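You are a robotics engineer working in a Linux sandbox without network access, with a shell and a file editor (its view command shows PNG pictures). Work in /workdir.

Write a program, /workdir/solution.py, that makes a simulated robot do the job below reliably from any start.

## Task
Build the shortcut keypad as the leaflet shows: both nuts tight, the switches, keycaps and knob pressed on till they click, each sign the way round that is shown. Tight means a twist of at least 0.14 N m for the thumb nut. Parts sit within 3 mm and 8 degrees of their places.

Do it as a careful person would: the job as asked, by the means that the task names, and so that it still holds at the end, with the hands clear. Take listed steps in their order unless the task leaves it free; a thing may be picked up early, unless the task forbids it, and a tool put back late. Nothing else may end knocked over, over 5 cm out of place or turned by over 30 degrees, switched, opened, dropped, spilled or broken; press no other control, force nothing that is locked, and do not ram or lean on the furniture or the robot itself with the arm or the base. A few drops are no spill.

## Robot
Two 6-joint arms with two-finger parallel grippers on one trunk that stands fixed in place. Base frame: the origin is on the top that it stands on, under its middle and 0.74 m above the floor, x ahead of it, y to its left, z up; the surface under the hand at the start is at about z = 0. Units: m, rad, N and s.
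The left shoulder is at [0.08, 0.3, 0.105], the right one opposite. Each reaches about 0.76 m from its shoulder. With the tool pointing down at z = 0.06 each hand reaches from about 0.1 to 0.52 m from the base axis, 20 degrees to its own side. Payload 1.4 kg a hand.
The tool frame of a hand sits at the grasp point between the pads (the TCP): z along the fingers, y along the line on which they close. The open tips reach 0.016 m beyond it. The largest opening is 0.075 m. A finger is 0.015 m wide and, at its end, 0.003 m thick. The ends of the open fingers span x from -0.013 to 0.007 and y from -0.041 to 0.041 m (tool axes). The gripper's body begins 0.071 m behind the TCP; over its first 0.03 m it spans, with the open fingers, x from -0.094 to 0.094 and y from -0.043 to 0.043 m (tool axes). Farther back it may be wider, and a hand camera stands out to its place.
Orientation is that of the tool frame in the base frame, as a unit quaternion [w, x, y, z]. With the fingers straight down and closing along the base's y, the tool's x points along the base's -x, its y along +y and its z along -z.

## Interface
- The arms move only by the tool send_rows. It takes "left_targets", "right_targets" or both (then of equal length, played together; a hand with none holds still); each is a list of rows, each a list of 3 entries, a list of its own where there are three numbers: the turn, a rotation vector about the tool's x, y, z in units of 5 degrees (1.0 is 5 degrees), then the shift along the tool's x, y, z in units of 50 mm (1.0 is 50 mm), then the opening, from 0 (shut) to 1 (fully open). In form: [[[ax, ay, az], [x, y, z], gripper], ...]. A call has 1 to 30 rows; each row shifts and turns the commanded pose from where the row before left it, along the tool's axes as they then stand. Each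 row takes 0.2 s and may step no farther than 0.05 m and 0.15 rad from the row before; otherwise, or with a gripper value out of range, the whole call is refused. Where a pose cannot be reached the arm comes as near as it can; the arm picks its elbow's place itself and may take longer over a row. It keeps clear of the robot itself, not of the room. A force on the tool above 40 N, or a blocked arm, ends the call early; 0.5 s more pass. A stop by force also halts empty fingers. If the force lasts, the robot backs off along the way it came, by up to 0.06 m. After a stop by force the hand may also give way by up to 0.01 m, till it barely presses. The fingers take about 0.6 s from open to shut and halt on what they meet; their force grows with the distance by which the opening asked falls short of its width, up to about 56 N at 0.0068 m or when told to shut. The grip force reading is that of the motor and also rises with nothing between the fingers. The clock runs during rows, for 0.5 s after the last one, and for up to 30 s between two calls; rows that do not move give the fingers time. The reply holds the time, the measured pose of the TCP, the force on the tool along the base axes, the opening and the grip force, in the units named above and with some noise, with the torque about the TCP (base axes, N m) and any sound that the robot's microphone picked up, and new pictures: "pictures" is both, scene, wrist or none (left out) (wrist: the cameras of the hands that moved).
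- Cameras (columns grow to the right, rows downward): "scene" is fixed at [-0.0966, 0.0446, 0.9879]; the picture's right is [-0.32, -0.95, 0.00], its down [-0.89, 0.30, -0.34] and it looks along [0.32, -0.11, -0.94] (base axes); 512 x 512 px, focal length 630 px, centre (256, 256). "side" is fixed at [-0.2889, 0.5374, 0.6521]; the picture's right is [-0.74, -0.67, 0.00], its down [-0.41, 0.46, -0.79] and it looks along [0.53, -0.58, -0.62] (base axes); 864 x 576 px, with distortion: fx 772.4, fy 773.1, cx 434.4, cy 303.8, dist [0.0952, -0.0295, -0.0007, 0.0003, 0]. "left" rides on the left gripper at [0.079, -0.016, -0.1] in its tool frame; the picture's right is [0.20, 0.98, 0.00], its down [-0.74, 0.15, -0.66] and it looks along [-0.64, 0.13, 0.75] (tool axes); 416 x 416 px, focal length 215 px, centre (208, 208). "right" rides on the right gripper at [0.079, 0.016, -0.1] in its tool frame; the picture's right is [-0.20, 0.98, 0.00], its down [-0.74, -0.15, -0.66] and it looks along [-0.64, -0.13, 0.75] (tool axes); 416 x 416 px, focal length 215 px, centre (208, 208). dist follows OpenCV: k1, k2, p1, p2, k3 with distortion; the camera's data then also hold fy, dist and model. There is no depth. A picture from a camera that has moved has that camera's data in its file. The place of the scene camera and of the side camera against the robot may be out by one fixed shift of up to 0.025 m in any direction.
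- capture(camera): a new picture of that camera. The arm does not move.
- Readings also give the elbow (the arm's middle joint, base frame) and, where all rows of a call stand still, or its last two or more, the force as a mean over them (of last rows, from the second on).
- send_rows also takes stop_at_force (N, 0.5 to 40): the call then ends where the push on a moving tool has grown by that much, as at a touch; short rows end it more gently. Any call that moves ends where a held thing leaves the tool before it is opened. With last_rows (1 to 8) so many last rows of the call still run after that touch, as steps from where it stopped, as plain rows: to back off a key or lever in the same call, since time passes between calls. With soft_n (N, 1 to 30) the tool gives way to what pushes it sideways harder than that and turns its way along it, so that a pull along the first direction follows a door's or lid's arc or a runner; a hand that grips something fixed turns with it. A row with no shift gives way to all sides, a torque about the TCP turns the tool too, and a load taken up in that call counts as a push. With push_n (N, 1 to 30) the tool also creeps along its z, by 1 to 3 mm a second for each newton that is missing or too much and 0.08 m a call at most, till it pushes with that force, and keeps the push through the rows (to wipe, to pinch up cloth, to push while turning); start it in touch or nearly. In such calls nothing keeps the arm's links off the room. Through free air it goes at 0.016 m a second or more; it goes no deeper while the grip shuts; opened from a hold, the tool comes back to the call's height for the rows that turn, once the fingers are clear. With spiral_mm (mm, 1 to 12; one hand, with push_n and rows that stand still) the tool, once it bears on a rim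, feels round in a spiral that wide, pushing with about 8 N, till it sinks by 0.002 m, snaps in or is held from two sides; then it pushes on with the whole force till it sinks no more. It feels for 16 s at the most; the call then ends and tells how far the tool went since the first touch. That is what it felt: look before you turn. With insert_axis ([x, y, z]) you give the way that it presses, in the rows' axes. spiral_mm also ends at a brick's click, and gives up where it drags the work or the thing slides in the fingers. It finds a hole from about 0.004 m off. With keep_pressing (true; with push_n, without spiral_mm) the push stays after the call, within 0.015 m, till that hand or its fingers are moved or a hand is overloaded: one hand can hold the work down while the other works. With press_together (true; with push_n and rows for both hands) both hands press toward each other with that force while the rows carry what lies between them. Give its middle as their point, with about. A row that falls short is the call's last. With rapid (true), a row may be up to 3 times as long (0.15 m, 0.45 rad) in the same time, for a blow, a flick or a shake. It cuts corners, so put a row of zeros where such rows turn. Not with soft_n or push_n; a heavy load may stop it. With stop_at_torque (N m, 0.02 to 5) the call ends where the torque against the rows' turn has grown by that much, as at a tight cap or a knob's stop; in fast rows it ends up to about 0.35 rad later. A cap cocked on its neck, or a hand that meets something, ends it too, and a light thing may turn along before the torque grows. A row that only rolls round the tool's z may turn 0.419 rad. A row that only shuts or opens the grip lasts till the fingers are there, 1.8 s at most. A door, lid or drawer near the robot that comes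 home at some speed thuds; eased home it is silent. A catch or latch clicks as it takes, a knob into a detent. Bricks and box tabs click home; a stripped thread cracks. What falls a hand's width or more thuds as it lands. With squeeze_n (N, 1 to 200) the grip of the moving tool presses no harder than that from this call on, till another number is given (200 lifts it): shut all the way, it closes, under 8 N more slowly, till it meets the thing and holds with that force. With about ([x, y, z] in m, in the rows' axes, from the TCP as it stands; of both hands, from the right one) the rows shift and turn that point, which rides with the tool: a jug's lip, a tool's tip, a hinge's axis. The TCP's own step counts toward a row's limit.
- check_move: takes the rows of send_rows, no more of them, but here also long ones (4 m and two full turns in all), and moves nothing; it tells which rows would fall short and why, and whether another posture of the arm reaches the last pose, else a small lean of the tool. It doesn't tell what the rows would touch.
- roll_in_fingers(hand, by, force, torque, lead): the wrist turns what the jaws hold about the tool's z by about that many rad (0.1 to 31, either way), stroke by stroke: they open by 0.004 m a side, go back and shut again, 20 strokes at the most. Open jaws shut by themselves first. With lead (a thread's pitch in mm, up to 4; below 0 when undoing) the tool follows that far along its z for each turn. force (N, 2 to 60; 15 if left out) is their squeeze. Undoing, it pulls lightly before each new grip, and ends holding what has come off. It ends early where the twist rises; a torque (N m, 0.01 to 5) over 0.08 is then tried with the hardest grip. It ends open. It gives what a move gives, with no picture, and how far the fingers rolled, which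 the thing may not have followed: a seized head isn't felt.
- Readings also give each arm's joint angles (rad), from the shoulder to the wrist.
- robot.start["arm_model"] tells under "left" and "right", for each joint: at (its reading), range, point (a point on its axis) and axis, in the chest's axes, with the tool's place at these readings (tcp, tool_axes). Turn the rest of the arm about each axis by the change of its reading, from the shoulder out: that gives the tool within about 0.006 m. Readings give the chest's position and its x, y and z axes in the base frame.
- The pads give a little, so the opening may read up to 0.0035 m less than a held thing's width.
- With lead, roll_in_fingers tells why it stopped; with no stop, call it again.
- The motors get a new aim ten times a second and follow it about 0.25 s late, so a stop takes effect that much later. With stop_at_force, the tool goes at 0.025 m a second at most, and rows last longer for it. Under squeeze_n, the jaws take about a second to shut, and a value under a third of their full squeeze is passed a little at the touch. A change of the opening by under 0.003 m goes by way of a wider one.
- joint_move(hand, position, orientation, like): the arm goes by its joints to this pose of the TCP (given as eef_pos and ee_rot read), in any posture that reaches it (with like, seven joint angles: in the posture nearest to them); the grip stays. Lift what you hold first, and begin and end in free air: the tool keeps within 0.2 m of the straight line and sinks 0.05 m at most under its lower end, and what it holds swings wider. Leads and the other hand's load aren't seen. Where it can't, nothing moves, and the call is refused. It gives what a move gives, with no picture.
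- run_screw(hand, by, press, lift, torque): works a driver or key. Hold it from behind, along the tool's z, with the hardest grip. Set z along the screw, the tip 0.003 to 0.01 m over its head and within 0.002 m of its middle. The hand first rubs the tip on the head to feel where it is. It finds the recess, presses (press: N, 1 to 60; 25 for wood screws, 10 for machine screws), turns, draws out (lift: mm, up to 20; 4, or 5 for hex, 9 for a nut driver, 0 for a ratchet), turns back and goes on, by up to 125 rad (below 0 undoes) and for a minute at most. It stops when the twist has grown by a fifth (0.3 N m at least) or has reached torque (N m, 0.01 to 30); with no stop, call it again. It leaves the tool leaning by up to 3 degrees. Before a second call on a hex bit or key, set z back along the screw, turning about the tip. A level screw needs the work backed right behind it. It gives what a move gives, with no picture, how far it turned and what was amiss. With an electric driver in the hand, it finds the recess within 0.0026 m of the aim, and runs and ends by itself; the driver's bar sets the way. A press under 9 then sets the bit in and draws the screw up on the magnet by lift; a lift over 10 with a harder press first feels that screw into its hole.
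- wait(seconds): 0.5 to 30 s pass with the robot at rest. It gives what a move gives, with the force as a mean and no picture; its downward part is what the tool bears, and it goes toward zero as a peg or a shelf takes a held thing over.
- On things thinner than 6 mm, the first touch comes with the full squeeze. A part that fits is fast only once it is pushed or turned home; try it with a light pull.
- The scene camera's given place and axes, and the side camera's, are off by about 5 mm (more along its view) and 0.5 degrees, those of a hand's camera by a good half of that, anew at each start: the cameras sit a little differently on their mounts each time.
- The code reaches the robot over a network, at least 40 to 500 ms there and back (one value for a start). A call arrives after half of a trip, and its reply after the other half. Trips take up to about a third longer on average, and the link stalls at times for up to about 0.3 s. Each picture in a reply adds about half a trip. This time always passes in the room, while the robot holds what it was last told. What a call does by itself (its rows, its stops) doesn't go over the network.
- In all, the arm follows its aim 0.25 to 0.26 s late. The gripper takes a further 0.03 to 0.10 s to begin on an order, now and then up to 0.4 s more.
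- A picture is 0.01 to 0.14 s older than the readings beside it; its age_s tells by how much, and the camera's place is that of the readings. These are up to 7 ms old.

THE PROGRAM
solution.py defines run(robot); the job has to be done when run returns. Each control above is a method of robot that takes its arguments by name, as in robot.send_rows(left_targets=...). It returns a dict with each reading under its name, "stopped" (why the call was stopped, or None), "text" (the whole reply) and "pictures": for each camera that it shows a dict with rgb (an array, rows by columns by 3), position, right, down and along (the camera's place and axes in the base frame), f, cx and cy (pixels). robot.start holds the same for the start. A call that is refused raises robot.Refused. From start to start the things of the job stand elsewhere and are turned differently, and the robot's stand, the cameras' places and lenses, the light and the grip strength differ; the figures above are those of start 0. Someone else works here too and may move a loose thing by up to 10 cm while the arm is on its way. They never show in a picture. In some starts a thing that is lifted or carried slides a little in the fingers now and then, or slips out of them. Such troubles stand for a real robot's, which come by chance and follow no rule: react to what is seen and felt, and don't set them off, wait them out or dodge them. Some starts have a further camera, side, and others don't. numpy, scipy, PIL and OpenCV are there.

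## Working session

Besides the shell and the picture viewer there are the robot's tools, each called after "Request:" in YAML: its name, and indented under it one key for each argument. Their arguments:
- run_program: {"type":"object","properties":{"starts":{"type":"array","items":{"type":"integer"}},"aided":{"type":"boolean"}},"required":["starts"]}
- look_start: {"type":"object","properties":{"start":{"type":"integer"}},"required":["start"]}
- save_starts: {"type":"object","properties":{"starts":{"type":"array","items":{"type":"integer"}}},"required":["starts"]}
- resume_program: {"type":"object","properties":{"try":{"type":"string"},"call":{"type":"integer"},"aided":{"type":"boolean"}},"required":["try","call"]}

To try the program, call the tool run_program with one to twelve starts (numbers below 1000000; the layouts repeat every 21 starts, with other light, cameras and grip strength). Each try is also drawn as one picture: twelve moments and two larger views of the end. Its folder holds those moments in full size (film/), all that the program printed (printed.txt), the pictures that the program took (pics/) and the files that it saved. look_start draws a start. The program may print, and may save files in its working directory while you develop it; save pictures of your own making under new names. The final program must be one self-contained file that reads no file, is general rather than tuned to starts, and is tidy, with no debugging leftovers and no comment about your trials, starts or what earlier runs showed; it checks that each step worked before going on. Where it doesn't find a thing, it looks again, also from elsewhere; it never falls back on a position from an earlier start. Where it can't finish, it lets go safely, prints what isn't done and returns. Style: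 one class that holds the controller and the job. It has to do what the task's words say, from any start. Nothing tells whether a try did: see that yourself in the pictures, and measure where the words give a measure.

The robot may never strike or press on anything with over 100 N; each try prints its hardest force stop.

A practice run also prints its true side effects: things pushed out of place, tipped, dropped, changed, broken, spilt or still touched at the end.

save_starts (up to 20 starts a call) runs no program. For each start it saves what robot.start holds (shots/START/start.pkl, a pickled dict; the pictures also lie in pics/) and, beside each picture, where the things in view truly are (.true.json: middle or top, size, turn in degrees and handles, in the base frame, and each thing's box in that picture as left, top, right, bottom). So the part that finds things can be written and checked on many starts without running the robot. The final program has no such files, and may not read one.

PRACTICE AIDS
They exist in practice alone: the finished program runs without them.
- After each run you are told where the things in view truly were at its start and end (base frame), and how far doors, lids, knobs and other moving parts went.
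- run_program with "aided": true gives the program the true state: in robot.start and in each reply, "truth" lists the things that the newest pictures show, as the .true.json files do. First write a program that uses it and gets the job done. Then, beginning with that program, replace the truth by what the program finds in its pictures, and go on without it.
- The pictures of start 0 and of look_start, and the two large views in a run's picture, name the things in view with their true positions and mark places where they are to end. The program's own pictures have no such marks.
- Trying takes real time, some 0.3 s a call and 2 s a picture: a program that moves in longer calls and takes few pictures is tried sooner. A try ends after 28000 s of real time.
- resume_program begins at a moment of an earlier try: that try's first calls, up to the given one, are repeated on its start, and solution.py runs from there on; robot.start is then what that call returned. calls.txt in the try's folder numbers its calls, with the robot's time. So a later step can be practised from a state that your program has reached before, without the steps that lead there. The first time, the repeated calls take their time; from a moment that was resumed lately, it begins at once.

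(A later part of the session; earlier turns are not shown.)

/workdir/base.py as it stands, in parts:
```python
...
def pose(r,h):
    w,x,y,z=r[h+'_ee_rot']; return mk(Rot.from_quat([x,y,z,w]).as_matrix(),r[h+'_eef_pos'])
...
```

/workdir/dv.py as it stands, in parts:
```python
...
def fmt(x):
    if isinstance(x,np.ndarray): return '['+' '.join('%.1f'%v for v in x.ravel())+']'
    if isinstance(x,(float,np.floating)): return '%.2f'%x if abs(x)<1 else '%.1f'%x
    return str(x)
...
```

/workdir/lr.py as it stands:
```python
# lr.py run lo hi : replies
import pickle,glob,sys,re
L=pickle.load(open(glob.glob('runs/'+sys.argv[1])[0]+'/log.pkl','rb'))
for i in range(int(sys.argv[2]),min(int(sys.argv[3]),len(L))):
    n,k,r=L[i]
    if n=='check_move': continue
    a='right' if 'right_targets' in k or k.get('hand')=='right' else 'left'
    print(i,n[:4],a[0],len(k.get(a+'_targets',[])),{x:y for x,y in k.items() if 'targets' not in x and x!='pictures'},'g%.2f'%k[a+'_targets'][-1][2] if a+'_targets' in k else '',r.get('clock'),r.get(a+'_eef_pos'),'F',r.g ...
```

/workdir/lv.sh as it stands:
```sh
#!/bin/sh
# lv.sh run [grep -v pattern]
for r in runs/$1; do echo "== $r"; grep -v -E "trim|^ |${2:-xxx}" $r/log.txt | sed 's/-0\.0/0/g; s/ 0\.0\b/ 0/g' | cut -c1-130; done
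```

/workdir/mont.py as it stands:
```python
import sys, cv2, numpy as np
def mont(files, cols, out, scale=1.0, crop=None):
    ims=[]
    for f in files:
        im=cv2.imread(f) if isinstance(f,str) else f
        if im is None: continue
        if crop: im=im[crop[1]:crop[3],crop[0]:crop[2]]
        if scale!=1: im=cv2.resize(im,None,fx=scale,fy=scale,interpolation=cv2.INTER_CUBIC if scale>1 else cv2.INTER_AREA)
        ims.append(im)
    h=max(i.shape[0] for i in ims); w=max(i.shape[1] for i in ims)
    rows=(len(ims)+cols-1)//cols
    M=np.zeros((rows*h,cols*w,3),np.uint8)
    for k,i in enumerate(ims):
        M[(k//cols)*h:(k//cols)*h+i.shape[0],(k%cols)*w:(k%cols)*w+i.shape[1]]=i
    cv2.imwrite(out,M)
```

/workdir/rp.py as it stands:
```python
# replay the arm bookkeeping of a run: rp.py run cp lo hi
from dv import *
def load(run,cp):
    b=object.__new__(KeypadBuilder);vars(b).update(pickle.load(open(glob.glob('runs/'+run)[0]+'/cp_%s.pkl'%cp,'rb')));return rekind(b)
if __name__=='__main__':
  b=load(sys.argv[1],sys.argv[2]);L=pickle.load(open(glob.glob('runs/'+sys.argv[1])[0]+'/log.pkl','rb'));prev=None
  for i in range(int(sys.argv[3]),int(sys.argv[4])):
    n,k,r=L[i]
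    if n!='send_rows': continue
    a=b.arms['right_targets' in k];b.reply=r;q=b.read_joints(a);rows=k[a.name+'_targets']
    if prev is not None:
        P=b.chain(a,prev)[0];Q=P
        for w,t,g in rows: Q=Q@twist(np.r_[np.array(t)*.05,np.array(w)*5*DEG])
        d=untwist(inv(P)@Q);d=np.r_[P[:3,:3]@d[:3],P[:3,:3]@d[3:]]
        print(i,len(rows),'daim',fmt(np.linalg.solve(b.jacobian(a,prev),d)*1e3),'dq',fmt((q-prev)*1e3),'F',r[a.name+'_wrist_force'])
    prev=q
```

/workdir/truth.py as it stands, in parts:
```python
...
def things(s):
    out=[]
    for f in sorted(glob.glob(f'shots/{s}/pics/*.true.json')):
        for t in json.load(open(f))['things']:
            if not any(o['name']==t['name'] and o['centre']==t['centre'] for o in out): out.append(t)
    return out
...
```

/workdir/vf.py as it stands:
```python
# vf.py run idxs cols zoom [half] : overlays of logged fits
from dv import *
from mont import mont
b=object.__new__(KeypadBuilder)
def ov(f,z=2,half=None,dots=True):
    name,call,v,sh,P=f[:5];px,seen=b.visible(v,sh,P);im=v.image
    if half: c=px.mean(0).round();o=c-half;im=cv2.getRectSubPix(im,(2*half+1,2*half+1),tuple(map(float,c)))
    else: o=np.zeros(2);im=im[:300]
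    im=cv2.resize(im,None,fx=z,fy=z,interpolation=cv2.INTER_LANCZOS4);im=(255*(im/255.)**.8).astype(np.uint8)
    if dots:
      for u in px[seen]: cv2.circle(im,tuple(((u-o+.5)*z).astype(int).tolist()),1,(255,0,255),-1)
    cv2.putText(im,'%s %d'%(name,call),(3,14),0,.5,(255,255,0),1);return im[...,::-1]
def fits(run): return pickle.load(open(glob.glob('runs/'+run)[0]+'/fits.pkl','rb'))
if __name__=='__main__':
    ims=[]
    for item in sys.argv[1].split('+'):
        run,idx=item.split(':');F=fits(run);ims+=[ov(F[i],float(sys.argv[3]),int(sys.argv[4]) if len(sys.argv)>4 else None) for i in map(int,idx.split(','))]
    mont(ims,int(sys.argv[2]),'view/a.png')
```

```bash
cd /workdir && f(){ ./lv.sh $1 "$2" | sed 's/, /,/g' | cut -d' ' -f1,3- | cut -c1-130; }; f 043_start67 'checkpoint|studs|keypad|stroke|table|before' | head -75; grep -h -E 'MISHAP|short' runs/043_start6[58]/log.txt | cut -c1-170; python3 vf.py 043_start67:59,60,61+043_start66:11,12,13 3 1.3
```

```text
==
32 plan board left True 2.1 0.00 2 [196.9 -118.2]
37 confirm board 0.43 [-0.3 0.6 0.8] #3
48 gap 11.0 [60.1 0.8 18.2]
51 load 0.44 [0.1 -0.3 -0.4 -0.4 0.5 -0.2] #5
63 sunk 30.7 [-1.1 -0.9 4.5 -5.0 -2.4 -0.1] 0.91 []
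64 load 0.42 [0.2 0.4 2.3 0.8 -1.8 0.3] #6
69 sunk 30.7 [0.2 -1.9 5.6 -3.9 -1.9 -0.5] -0.27 []
70 load 0.43 [0.1 0 1.4 0 -1.6 0] #7
82 sunk 30.7 [-2.1 -0.2 6.4 -2.2 -0.4 -0.3] -1.1 []
83 load 0.42 [-0.3 -0.4 -1.4 -0.8 0.9 -0.1] #8
88 sunk 30.7 [-0.7 0.4 4.0 -0.6 -0.5 -0.1] -4.9 []
89 load 0.43 [0.1 0 0.5 0.5 -0.3 -0.1] #9
97 sunk 30.7 [-2.0 0.9 4.8 -1.6 -0.3 -0.1] -10.8 []
98 load 0.43 [0.0 -0.1 0.1 0.5 0 -0.1] #10
110 sunk 30.7 [-0.2 -0.7 9.4 -3.6 -1.8 -0.1] -2.5 []
111 load 0.44 [0.0 -0.1 -0.1 0 0 0] #11
114 sunk 30.7 [-0.2 0.5 6.6 -2.6 -1.0 0.2] 3.8 []
115 load 0.44 [0 0 -0.1 -0.3 0 0] #12
122 sunk 30.7 [-0.5 1.2 5.3 -1.5 -0.5 0.2] -5.6 []
123 load 0.43 [0.0 0 0.1 0.3 -0.1 0] #13
127 sunk 30.7 [-1.5 1.0 6.2 -3.3 -1.0 0.6] -4.3 []
128 load 0.42 [0.0 0 0 -0.3 -0.1 0] #14
137 sunk 30.7 [-0.5 0.7 6.1 -1.2 -0.5 0] -0.92 []
138 load 0.43 [0 -0.1 -0.1 -0.3 0 -0.1] #15
138 MISHAP the board does not go in []
147 plan board left True 1.2 0.00 2 [198.4 -117.6]
152 confirm board 0.44 [-3.6 1.5 0.6] #19
164 gap 10.7 [59.1 4.1 17.6]
167 load 0.41 [0.2 -0.6 -0.5 0.1 0.3 -0.4] #21
177 sunk 30.7 [1.2 -4.4 7.4 -6.6 -3.0 -0.2] 10.1 []
178 load 0.42 [0.1 0.4 1.0 -0.6 -1.0 0.3] #22
189 sunk 30.7 [0.4 0.4 5.5 -2.5 -1.5 -0.3] 3.2 []
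190 load 0.41 [0 0 -0.1 0.4 0 0.1] #23
194 sunk 30.7 [-1.5 3.2 5.0 -4.1 -1.3 0] 0.15 []
195 load 0.42 [0.1 0.1 0.7 0.1 -0.5 0] #24
201 sunk 30.7 [-0.1 -0.2 4.4 -3.2 -1.8 -0.3] 0.65 []
202 load 0.42 [0 -0.1 -0.2 -0.3 0 0] #25
206 sunk 30.7 [-0.5 0.3 4.9 -2.5 -1.1 0.2] -1.6 []
207 load 0.42 [0.0 0.1 0.3 0.4 -0.1 0] #26
212 sunk 30.7 [-0.3 -0.7 7.5 -4.2 -2.1 -0.1] -0.94 []
213 load 0.41 [0.3 0.2 1.6 0.4 -1.0 0] #27
219 sunk 30.7 [-0.7 -0.5 9.4 -3.8 -1.4 0] 0.92 []
220 load 0.43 [-0.2 -0.2 -1.1 -0.5 0.7 0] #28
224 sunk 30.7 [-2.1 1.6 4.6 -2.3 -0.7 -0.3] -3.0 []
225 load 0.43 [0.0 0 0.4 -0.2 -0.4 0] #29
231 sunk 30.7 [-0.3 0.2 6.9 -3.0 -1.0 0.1] 1.6 []
232 load 0.43 [0 0 -0.1 0 0.1 0] #30
238 sunk 30.7 [-0.4 0.5 6.0 -1.1 -0.4 0] -2.3 []
239 load 0.42 [0.0 0 0.1 -0.1 0 0] #31
239 MISHAP the board does not go in []
248 plan board left True 1.3 0.00 2 [197.0 -117.1]
253 confirm board 0.44 [-0.7 -1.0 0.9] #35
263 gap 11.1 [58.3 1.5 18.2]
266 load 0.43 [-0.1 -0.2 -0.5 -1.0 0.3 -0.1] #37
270 sunk 30.7 [0.2 0.1 5.4 -0.3 -0.3 -0.4] -2.8 []
271 load 0.42 [0.0 0.1 0.4 1.9 0 0.1] #38
278 sunk 30.7 [-1.2 0.5 5.4 -5.0 -1.7 0.1] -6.1 []
279 load 0.43 [0.0 0.1 0.1 0 -0.1 0.1] #39
286 sunk 30.7 [0 1.2 6.2 -5.3 -2.0 0.2] -4.4 []
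287 load 0.42 [0.1 0.1 0.5 0.1 -0.3 0] #40
292 sunk 30.7 [0.5 -1.5 11.1 -5.3 -2.5 -0.3] -1.2 []
293 load 0.42 [0 0 -0.2 -0.1 0 0] #41
302 sunk 30.7 [1.4 -2.8 9.5 -5.1 -2.6 0] -0.17 []
303 load 0.40 [0.1 0.1 0.5 1.1 -0.2 -0.1] #42
309 sunk 30.7 [0.8 -1.1 10.6 -8.9 -4.0 -0.3] -0.91 []
310 load 0.41 [0.1 0.1 0.7 -0.2 -0.7 0.1] #43
315 sunk 30.7 [-1.5 -1.4 6.4 -6.4 -2.1 -0.1] 0.49 []
316 load 0.43 [0 -0.1 0.2 -1.6 -0.4 0] #44
322 sunk 30.7 [2.3 -0.7 5.3 -1.4 -0.4 0.1] 1.4 []
323 load 0.42 [-0.2 -0.2 -1.1 -0.4 0.6 0] #45
334 sunk 30.7 [-0.2 1.0 5.3 -0.7 -0.3 0.3] 0.50 []
335 load 0.42 [0.1 0.1 0.3 0.2 -0.1 -0.1] #46
347 sunk 30.7 [1.4 -1.8 -4.2 -2.0 -0.6 0] 0.21 []
348 sunk 24.3 [1.9 -1.6 -2.0 -1.9 -0.7 0.1] -0.14 []
454 694s MISHAP the right arm was stopped: stopped in row 3 (right hand): the force on the tool passed its limit at 40 N (the  []
527 799s MISHAP the teal keycap slipped out of the fingers []
622 920s MISHAP the left arm was stopped: stopped in row 3 (left hand): the force on the tool passed its limit at 40 N (the re []
687 1005s MISHAP the fingers missed the pink keycap []
715 1043s short ["row 3 (row 3: the arm would meet the robot's body; short by 0.004 m and 0.0 rad)"]
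718 1048s MISHAP the fingers missed the pink keycap []
746 1090s MISHAP the fingers missed the pink keycap []
```

View /workdir/view/a.png

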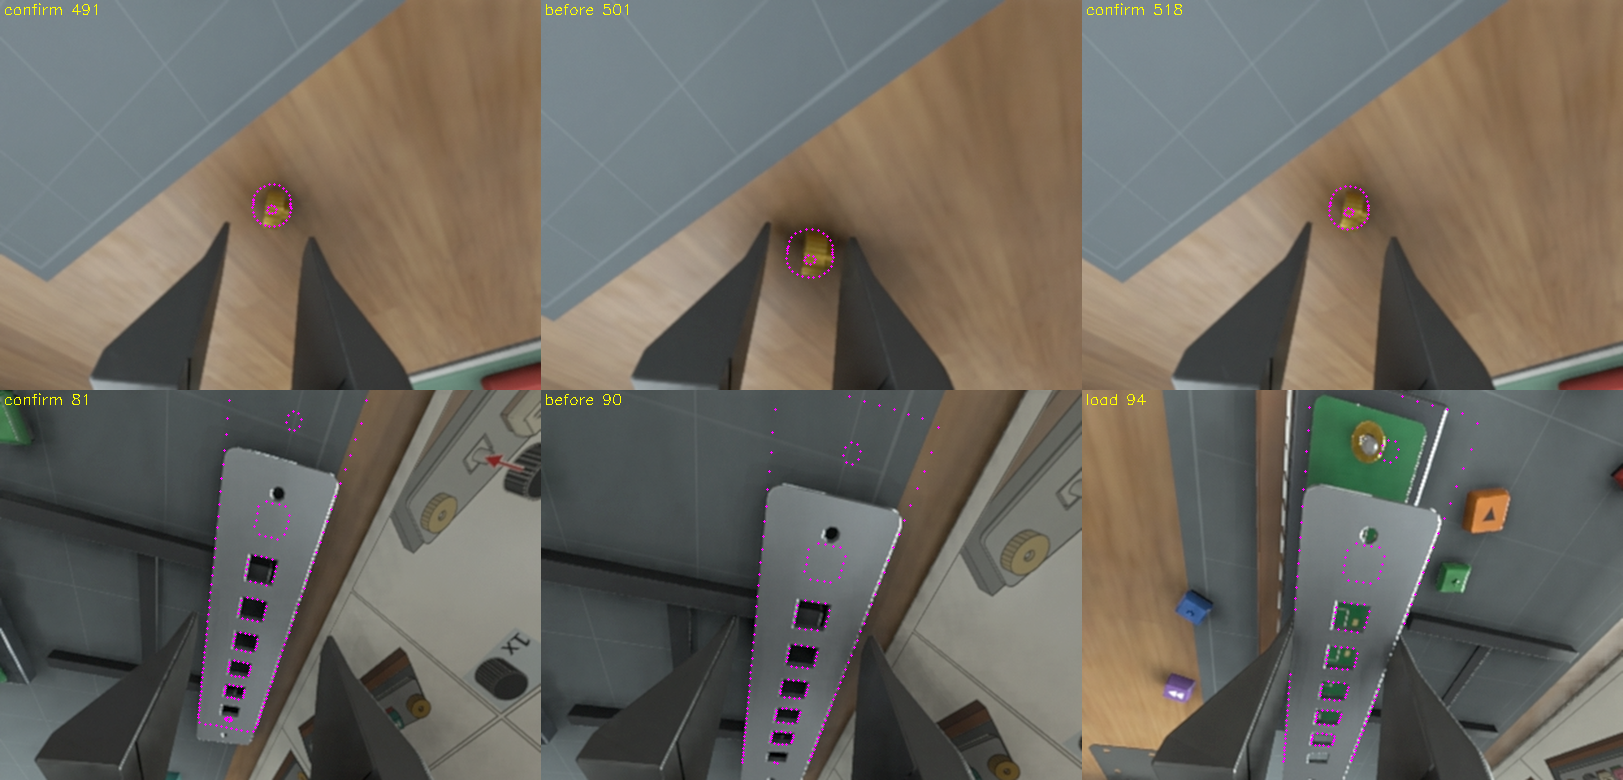

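```bash
cd /workdir && python3 - <<'E'
from vf import *
from rp import load
for run,cp in(('043_start67','board'),('043_start67','second_nut'),('043_start66','board')):
  b=load(run,cp);print(run,cp,[(t.name[:6],None if t.pose is None else fmt(t.pose[:3,3]*1e3)) for t in b.things[:5]])
F=fits('043_start67');print(F[59][4][:3,3],[t for t in F[59][5]])
E
grep -E '^(5[1-9]|6[0-9]|9[0-8]) ' runs/043_start67/log.txt | cut -c1-140; python3 rp.py 043_start67 board 51 70; python3 lr.py 043_start67 60 64
```

```text
043_start67 board [('base', '[196.8 -118.0 1.4]'), ('board', '[378.5 27.0 6.4]'), ('plate', '[419.3 -104.1 10.6]'), ('first ', '[237.8 82.2 0.2]'), ('second', '[296.9 237.1 0.0]')]
043_start67 second_nut [('base', '[196.6 -117.3 1.7]'), ('board', '[196.7 -117.2 19.7]'), ('plate', '[196.7 -117.2 22.7]'), ('first ', '[101.8 -115.0 32.0]'), ('second', '[296.9 237.1 0.0]')]
043_start66 board [('base', '[214.7 -20.4 0.9]'), ('board', '[337.2 257.4 -1.3]'), ('plate', '[393.8 -45.8 1.8]'), ('first ', '[290.1 122.6 0.1]'), ('second', '[239.7 142.4 0.1]')]
[ 0.3  0.2 -0. ] [{'name': 'keypad base', 'centre': [0.197, -0.121, 0.019], 'size': [0.226, 0.074, 0.037], 'yaw': -1.0, 'tilt': 0, 'foot_top_z': [0.0, 0.037]}, {'name': 'circuit board', 'centre': [0.197, -0.114, 0.027], 'size': [0.21, 0.044, 0.018], 'yaw': -1.0, 'tilt': 0, 'foot_top_z': [0.018, 0.036]}, {'name': 'switch plate', 'centre': [0.197, -0.114, 0.023], 'size': [0.214, 0.048, 0.004], 'yaw': 179.0, 'tilt': 0, 'foot_top_z': [0.021, 0.025]}, {'name': 'thumb nut', 'centre': [0.102, -0.113, 0.032], 'size': [0.02, 0.02, 0.013], 'yaw': -6.0, 'tilt': 0, 'foot_top_z': [0.025, 0.038]}, {'name': 'thumb nut', 'centre': [0.292, 0.242, 0.01], 'size': [0.02, 0.02, 0.013], 'yaw': 136.0, 'tilt': 90, 'foot_top_z': [0.0, 0.02]}, {'name':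 'red key switch', 'centre': [0.125, -0.007, 0.008], 'size': [0.016, 0.016, 0.016], 'yaw': 159.0, 'tilt': 0, 'foot_top_z': [0.0, 0.016]}, {'name': 'blue key switch', 'centre': [0.282, -0.271, 0.008], 'size': [0.016, 0.016, 0.016], 'yaw': -159.0, 'tilt': 0, 'foot_top_z': [0.0, 0.016]}, {'name': 'yellow key switch', 'centre': [0.288, -0.045, 0.008], 'size': [0.016, 0.016, 0.016], 'yaw': -152.0, 'tilt': 0, 'foot_top_z': [0.0, 0.016]}, {'name': 'green key switch', 'centre': [0.107, 0.137, 0.008], 'size': [0.016, 0.016, 0.016], 'yaw': 30.0, 'tilt': 0, 'foot_top_z': [0.0, 0.016]}, {'name': 'brown key switch', 'centre': [0.298, 0.002, 0.008], 'size': [0.016, 0.016, 0.016], 'yaw': 175.0, 'tilt': 0, 'foot_top_z': [0.0, 0.016]}, {'name': 'teal keycap', 'centre': [0.123, -0.385, 0.006], 'size': [0.018, 0.018, 0.011], 'yaw': 31.0, 'tilt': 0, 'foot_top_z': [0.0, 0.011]}, {'name': 'orange keycap', 'centre': [0.171, -0.305, 0.006], 'size': [0.018, 0.018, 0.011], 'yaw': -69.0, 'tilt': 0, 'foot_top_z': [0.0, 0.011]}, {'name': 'purple keycap', 'centre': [0.247, -0.031, 0.006], 'size': [0.018, 0.018, 0.011], 'yaw': -33.0, 'tilt': 0, 'foot_top_z': [0.0, 0.011]}, {'name': 'pink keycap', 'centre': [0.144, -0.261, 0.006], 'size': [0.018, 0.018, 0.011], 'yaw': -88.0, 'tilt': 0, 'foot_top_z': [0.0, 0.011]}, {'name': 'cream keycap', 'centre': [0.178, -0.216, 0.006], 'size': [0.018, 0.018, 0.011], 'yaw': 90.0, 'tilt': 0, 'foot_top_z': [0.0, 0.011]}, {'name': 'knurled knob', 'centre': [0.225, -0.36, 0.009], 'size': [0.022, 0.022, 0.017], 'yaw': -159.0, 'tilt': 0, 'foot_top_z': [0.0, 0.017]}]
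51 127s load 0.44 [0.1 -0.3 -0.4 -0.4 0.5 -0.2] #5
52 128s   trim [1.1 -0.3 0.0 7.3] [-2.6 0.0 -0.9 0.0 0.0 4.8] [-4.1 18.0 -10.0 9.7 -6.9 6.7]
53 129s   trim [0.5 0.6 0.0 1.7] [-1.7 -0.0 1.9 0.0 0.0 0.0] [-5.9 6.9 -9.5 10.3 -3.7 4.5]
54 129s   trim [-0.5 0.1 0.0 -0.8] [0.9 -0.0 1.2 0.0 0.0 0.0] [-3.9 1.4 5.9 3.0 0.5 1.9]
55 130s   trim [-0.3 0.9 0.0 0.8] [-0.5 -0.0 4.7 0.0 0.0 0.0] [2.4 0.1 2.1 3.5 -1.2 0.4]
56 131s   trim [0.9 -0.4 0.0 1.3] [-1.2 0.0 -3.3 0.0 0.0 0.0] [1.9 1.2 -12.2 11.7 -0.2 -0.0]
57 132s   trim [1.0 -0.3 0.0 1.5] [-1.7 0.0 -3.0 0.0 0.0 0.0] [-4.7 -0.6 -12.2 2.2 1.2 0.1]
58 133s   trim [-0.4 1.5 0.0 0.2] [-1.0 -0.0 7.5 0.0 0.0 0.0] [-5.1 -1.2 -2.7 -0.1 0.4 -0.4]
59 133s   trim [-0.9 2.2 0.0 -0.9] [-0.9 -0.0 11.2 0.0 0.0 0.0] [-6.2 0.9 1.1 11.5 -0.1 -1.0]
60 134s   trim [-1.0 -0.3 0.0 -3.8] [2.4 -0.0 0.3 0.0 0.0 0.0] [-4.2 -0.3 -4.4 10.9 -0.1 -0.0]
61 135s   trim [-0.7 -0.3 0.0 -1.6] [1.9 0.0 -0.4 0.0 0.0 0.0] [4.7 0.2 -1.5 3.4 -1.4 1.1]
63 137s sunk 30.7 [-1.1 -0.9 4.5 -5.0 -2.4 -0.1] 0.91 []
64 138s load 0.42 [0.2 0.4 2.3 0.8 -1.8 0.3] #6
65 139s   trim [-2.0 0.8 0.0 0.4] [3.1 -0.0 6.9 0.0 0.0 0.0] [4.4 14.1 -9.6 12.8 3.9 5.6]
66 140s   trim [-0.9 -0.1 0.0 2.0] [1.9 -0.0 0.9 0.0 0.0 0.0] [5.2 7.0 -3.3 10.9 0.7 2.0]
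67 141s   trim [-0.7 -0.2 0.0 5.1] [1.7 0.0 -0.0 0.0 0.0 0.0] [5.8 -0.5 7.5 -3.2 -0.0 3.0]
68 142s   trim [-0.4 1.0 0.0 8.2] [-1.3 -0.0 8.5 0.0 0.0 6.9] [5.1 -1.0 17.6 -8.5 0.9 2.1]
69 143s sunk 30.7 [0.2 -1.9 5.6 -3.9 -1.9 -0.5] -0.27 []
90 162s   trim [1.7 -1.0 0.0 5.2] [-2.3 0.0 -7.3 0.0 0.0 0.0] [-2.7 -15.9 1.3 -1.5 0.6 -1.5]
91 163s   trim [0.6 -1.0 0.0 1.1] [-0.0 0.0 -5.9 0.0 0.0 0.0] [-3.6 -7.3 -9.8 -1.6 -0.5 -2.4]
92 164s   trim [0.5 -0.9 0.0 1.0] [0.0 0.0 -5.3 0.0 0.0 0.0] [-3.4 -2.5 -12.6 -0.6 0.4 -0.6]
93 165s   trim [-1.0 1.0 0.0 0.7] [0.8 -0.0 6.5 0.0 0.0 0.0] [-2.8 -1.8 -2.0 -1.5 -0.2 0.0]
94 166s   trim [0.1 -0.4 0.0 1.6] [0.2 0.0 -2.1 0.0 0.0 0.0] [3.7 2.9 -5.0 5.2 -0.0 0.4]
95 166s   trim [0.7 -0.9 0.0 0.9] [-0.3 0.0 -5.3 0.0 0.0 0.0] [4.1 0.2 -10.8 2.0 1.0 -0.6]
96 167s   trim [0.1 -0.1 -0.0 2.0] [-0.1 0.0 -0.6 0.0 0.0 0.0] [3.3 1.0 -17.0 6.8 -1.2 0.4]
97 168s sunk 30.7 [-2.0 0.9 4.8 -1.6 -0.3 -0.1] -10.8 []
98 170s load 0.43 [0.0 -0.1 0.1 0.5 0.0 -0.1] #10
52 1 daim [-9.3 74.8 -93.3 81.2 -12.7 2.0] dq [-4.2 40.6 -80.4 71.8 -4.5 2.0] F [0.8, -0.6, -0.5]
53 1 daim [-2.1 -12.8 7.3 -6.9 4.7 3.0] dq [-0.4 -1.5 6.5 -7.4 1.6 5.2] F [1.1, -1.5, -0.5]
54 1 daim [-1.2 -4.8 15.8 -7.2 2.6 -3.2] dq [-3.1 0.7 0.6 0.1 -1.6 -0.5] F [0.5, -1.0, 0.3]
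55 1 daim [12.7 -1.3 -3.5 -2.3 -0.3 -1.3] dq [6.3 0.3 -0.3 -2.6 1.3 0.2] F [0.9, 0.6, -0.7]
56 1 daim [-0.0 -0.1 7.1 -2.4 0.8 -0.3] dq [0.6 -1.2 21.4 -10.6 -0.1 0.1] F [-0.4, 1.3, -0.2]
57 1 daim [-11.0 -1.1 -1.7 -8.2 0.2 -0.0] dq [-4.5 0.9 -2.0 1.3 -1.3 -0.1] F [-0.9, 1.8, -1.0]
58 1 daim [-1.2 0.4 -1.8 -1.5 -0.9 -0.1] dq [-0.7 1.0 -11.3 0.7 -0.0 0.5] F [-0.8, 1.1, -1.0]
59 1 daim [-1.2 0.6 15.0 0.0 -0.3 0.3] dq [-0.1 -1.3 10.9 -11.5 0.2 0.8] F [0.9, -1.1, 0.7]
60 1 daim [-1.2 -0.6 14.5 -7.9 0.0 0.7] dq [-3.2 0.6 20.1 -7.4 0.1 -0.3] F [-2.0, 2.5, -0.8]
61 1 daim [14.5 -0.0 3.5 -7.8 0.1 0.0] dq [5.6 -0.3 0.2 -0.1 1.4 -1.2] F [-0.1, 1.8, -0.4]
62 1 daim [1.2 -0.1 1.1 -2.4 1.0 -0.8] dq [2.5 -0.3 0.5 -1.0 -0.1 0.2] F [-0.2, 0.0, 0.5]
63 3 daim [-1.4 32.7 3.3 -2.3 0.2 -0.1] dq [-0.5 17.4 -3.5 1.3 -6.1 2.0] F [-0.9, 2.0, 0.4]
64 3 daim [-5.5 -13.2 -52.6 49.4 -6.1 0.9] dq [-2.2 1.9 -36.7 36.0 -0.7 -1.3] F [-0.8, 1.1, -0.7]
65 1 daim [16.2 15.9 -26.0 9.2 43.1 8.9] dq [11.2 8.1 -27.4 10.2 39.7 3.6] F [-1.2, 1.9, -0.3]
66 1 daim [2.2 -9.9 21.1 -9.0 -2.7 -4.0] dq [1.4 -2.8 14.8 -7.1 0.4 -0.3] F [0.4, -1.0, 0.0]
67 1 daim [1.2 -5.0 2.5 -7.7 -0.5 -1.4] dq [0.6 2.6 -8.5 6.5 0.3 -2.5] F [-1.0, 3.0, -1.2]
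68 1 daim [1.2 0.4 -5.2 2.3 0.0 -2.1] dq [1.9 0.8 -15.4 7.5 -0.9 -1.2] F [-0.3, 1.4, -0.4]
69 3 daim [-2.0 48.1 -13.7 4.3 -0.6 -1.5] dq [1.0 27.4 -1.6 -1.4 -0.7 1.8] F [-0.5, 0.8, 0.3]
60 send l 1 {} g0.00 134.2 [0.2625, -0.1125, 0.0651] F [-2.0, 2.5, -0.8] T [-0.04, -0.01, -0.04] 0.011 36.6  
61 send l 1 {} g0.00 135.0 [0.2604, -0.1134, 0.0651] F [-0.1, 1.8, -0.4] T [-0.02, 0.0, -0.01] 0.011 37.0  
62 send l 1 {} g0.00 135.8 [0.2594, -0.114, 0.0651] F [-0.2, 0.0, 0.5] T [0.01, -0.02, -0.02] 0.011 36.3  
63 send l 3 {} g0.00 136.9 [0.2586, -0.1143, 0.0586] F [-0.9, 2.0, 0.4] T [0.0, 0.09, -0.04] 0.011 36.5  
```

View /workdir/runs/043_start67/film.png

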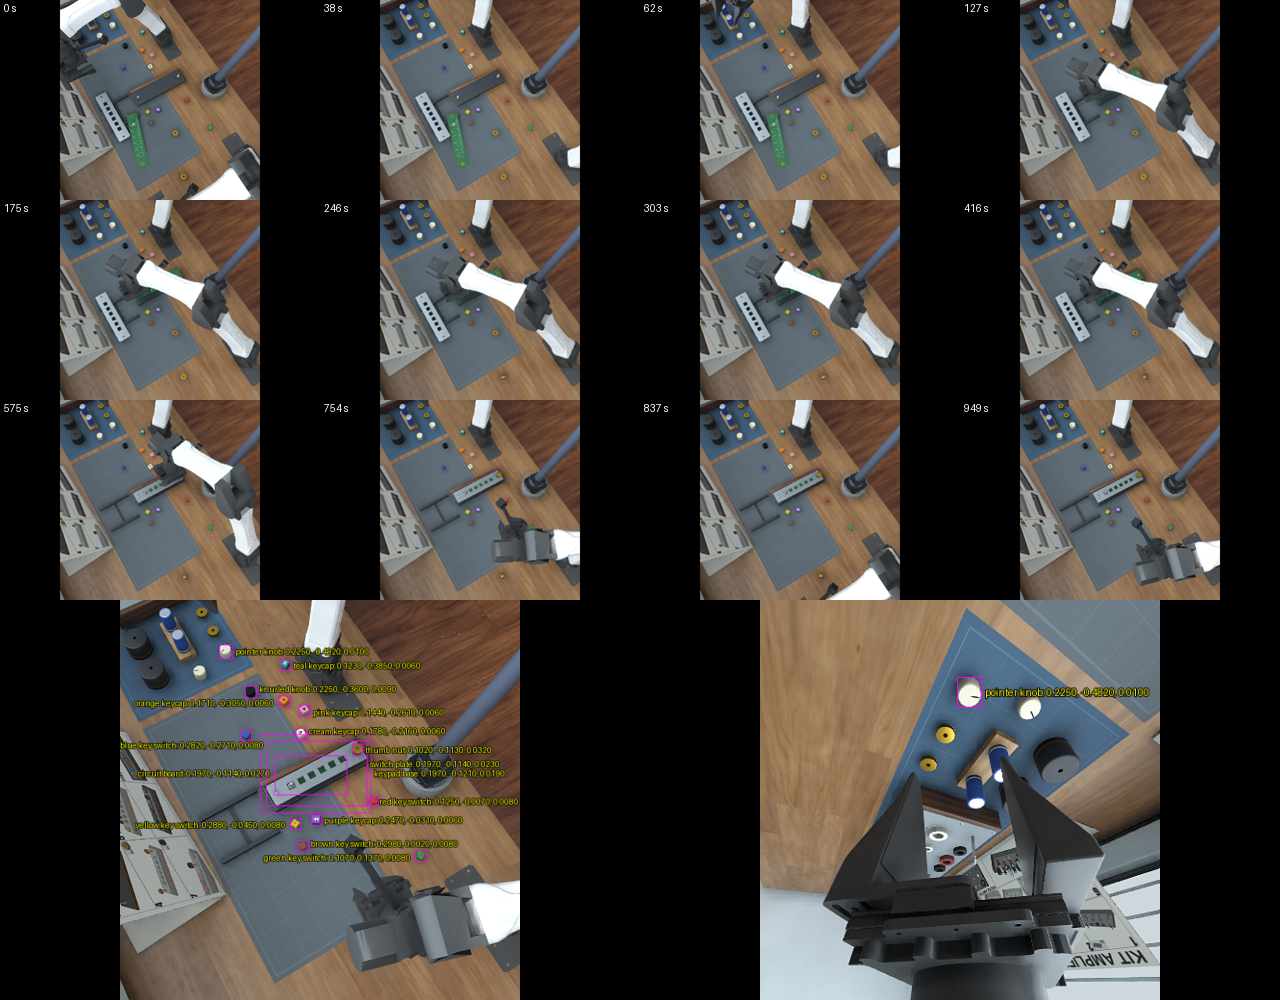

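```bash
cd /workdir; ls; wc -l src/*.py
```

```text
__pycache__
a1.py
a10.py
a11.py
a12.py
a13.py
a14.py
a15.py
a16.py
a17.py
a18.py
a19.py
a2.py
a20.py
a21.py
a22.py
a23.py
a24.py
a25.py
a3.py
a4.py
a5.py
a6.py
a7.py
a8.py
a9.py
ba.py
base.pkl
base.py
board.pkl
cal0.pkl
calib0.py
ctl.py
dev.py
dv.py
e1.py
e2.py
e3.py
ed.py
finger.pkl
hard.pkl
hs.py
kp.py
last.py
lg.py
lg2.py
lr.py
lv.sh
meds.pkl
mk.sh
mont.py
o.txt
o1.pkl
o1.py
o1.txt
o2.pkl
o2.txt
pics
plate.pkl
rp.py
runs
shots
small.pkl
solution.py
src
st
start0
t1.py
t10.py
t11.py
t12.py
t13.py
t14.py
t15.py
t16.py
t17.py
t18.py
t19.py
t2.py
t20.py
t21.py
t22.py
t3.py
t4.py
t5.py
t6.py
t7.py
t8.py
t9.py
truth.py
vf.py
view
views0.pkl
vis0.py
   63 src/00_head.py
   89 src/10_math.py
  129 src/15_shapes.py
  215 src/20_arm.py
  218 src/30_camera.py
  168 src/40_find.py
  166 src/50_plan.py
  291 src/60_handle.py
   54 src/70_job.py
 1393 total
```

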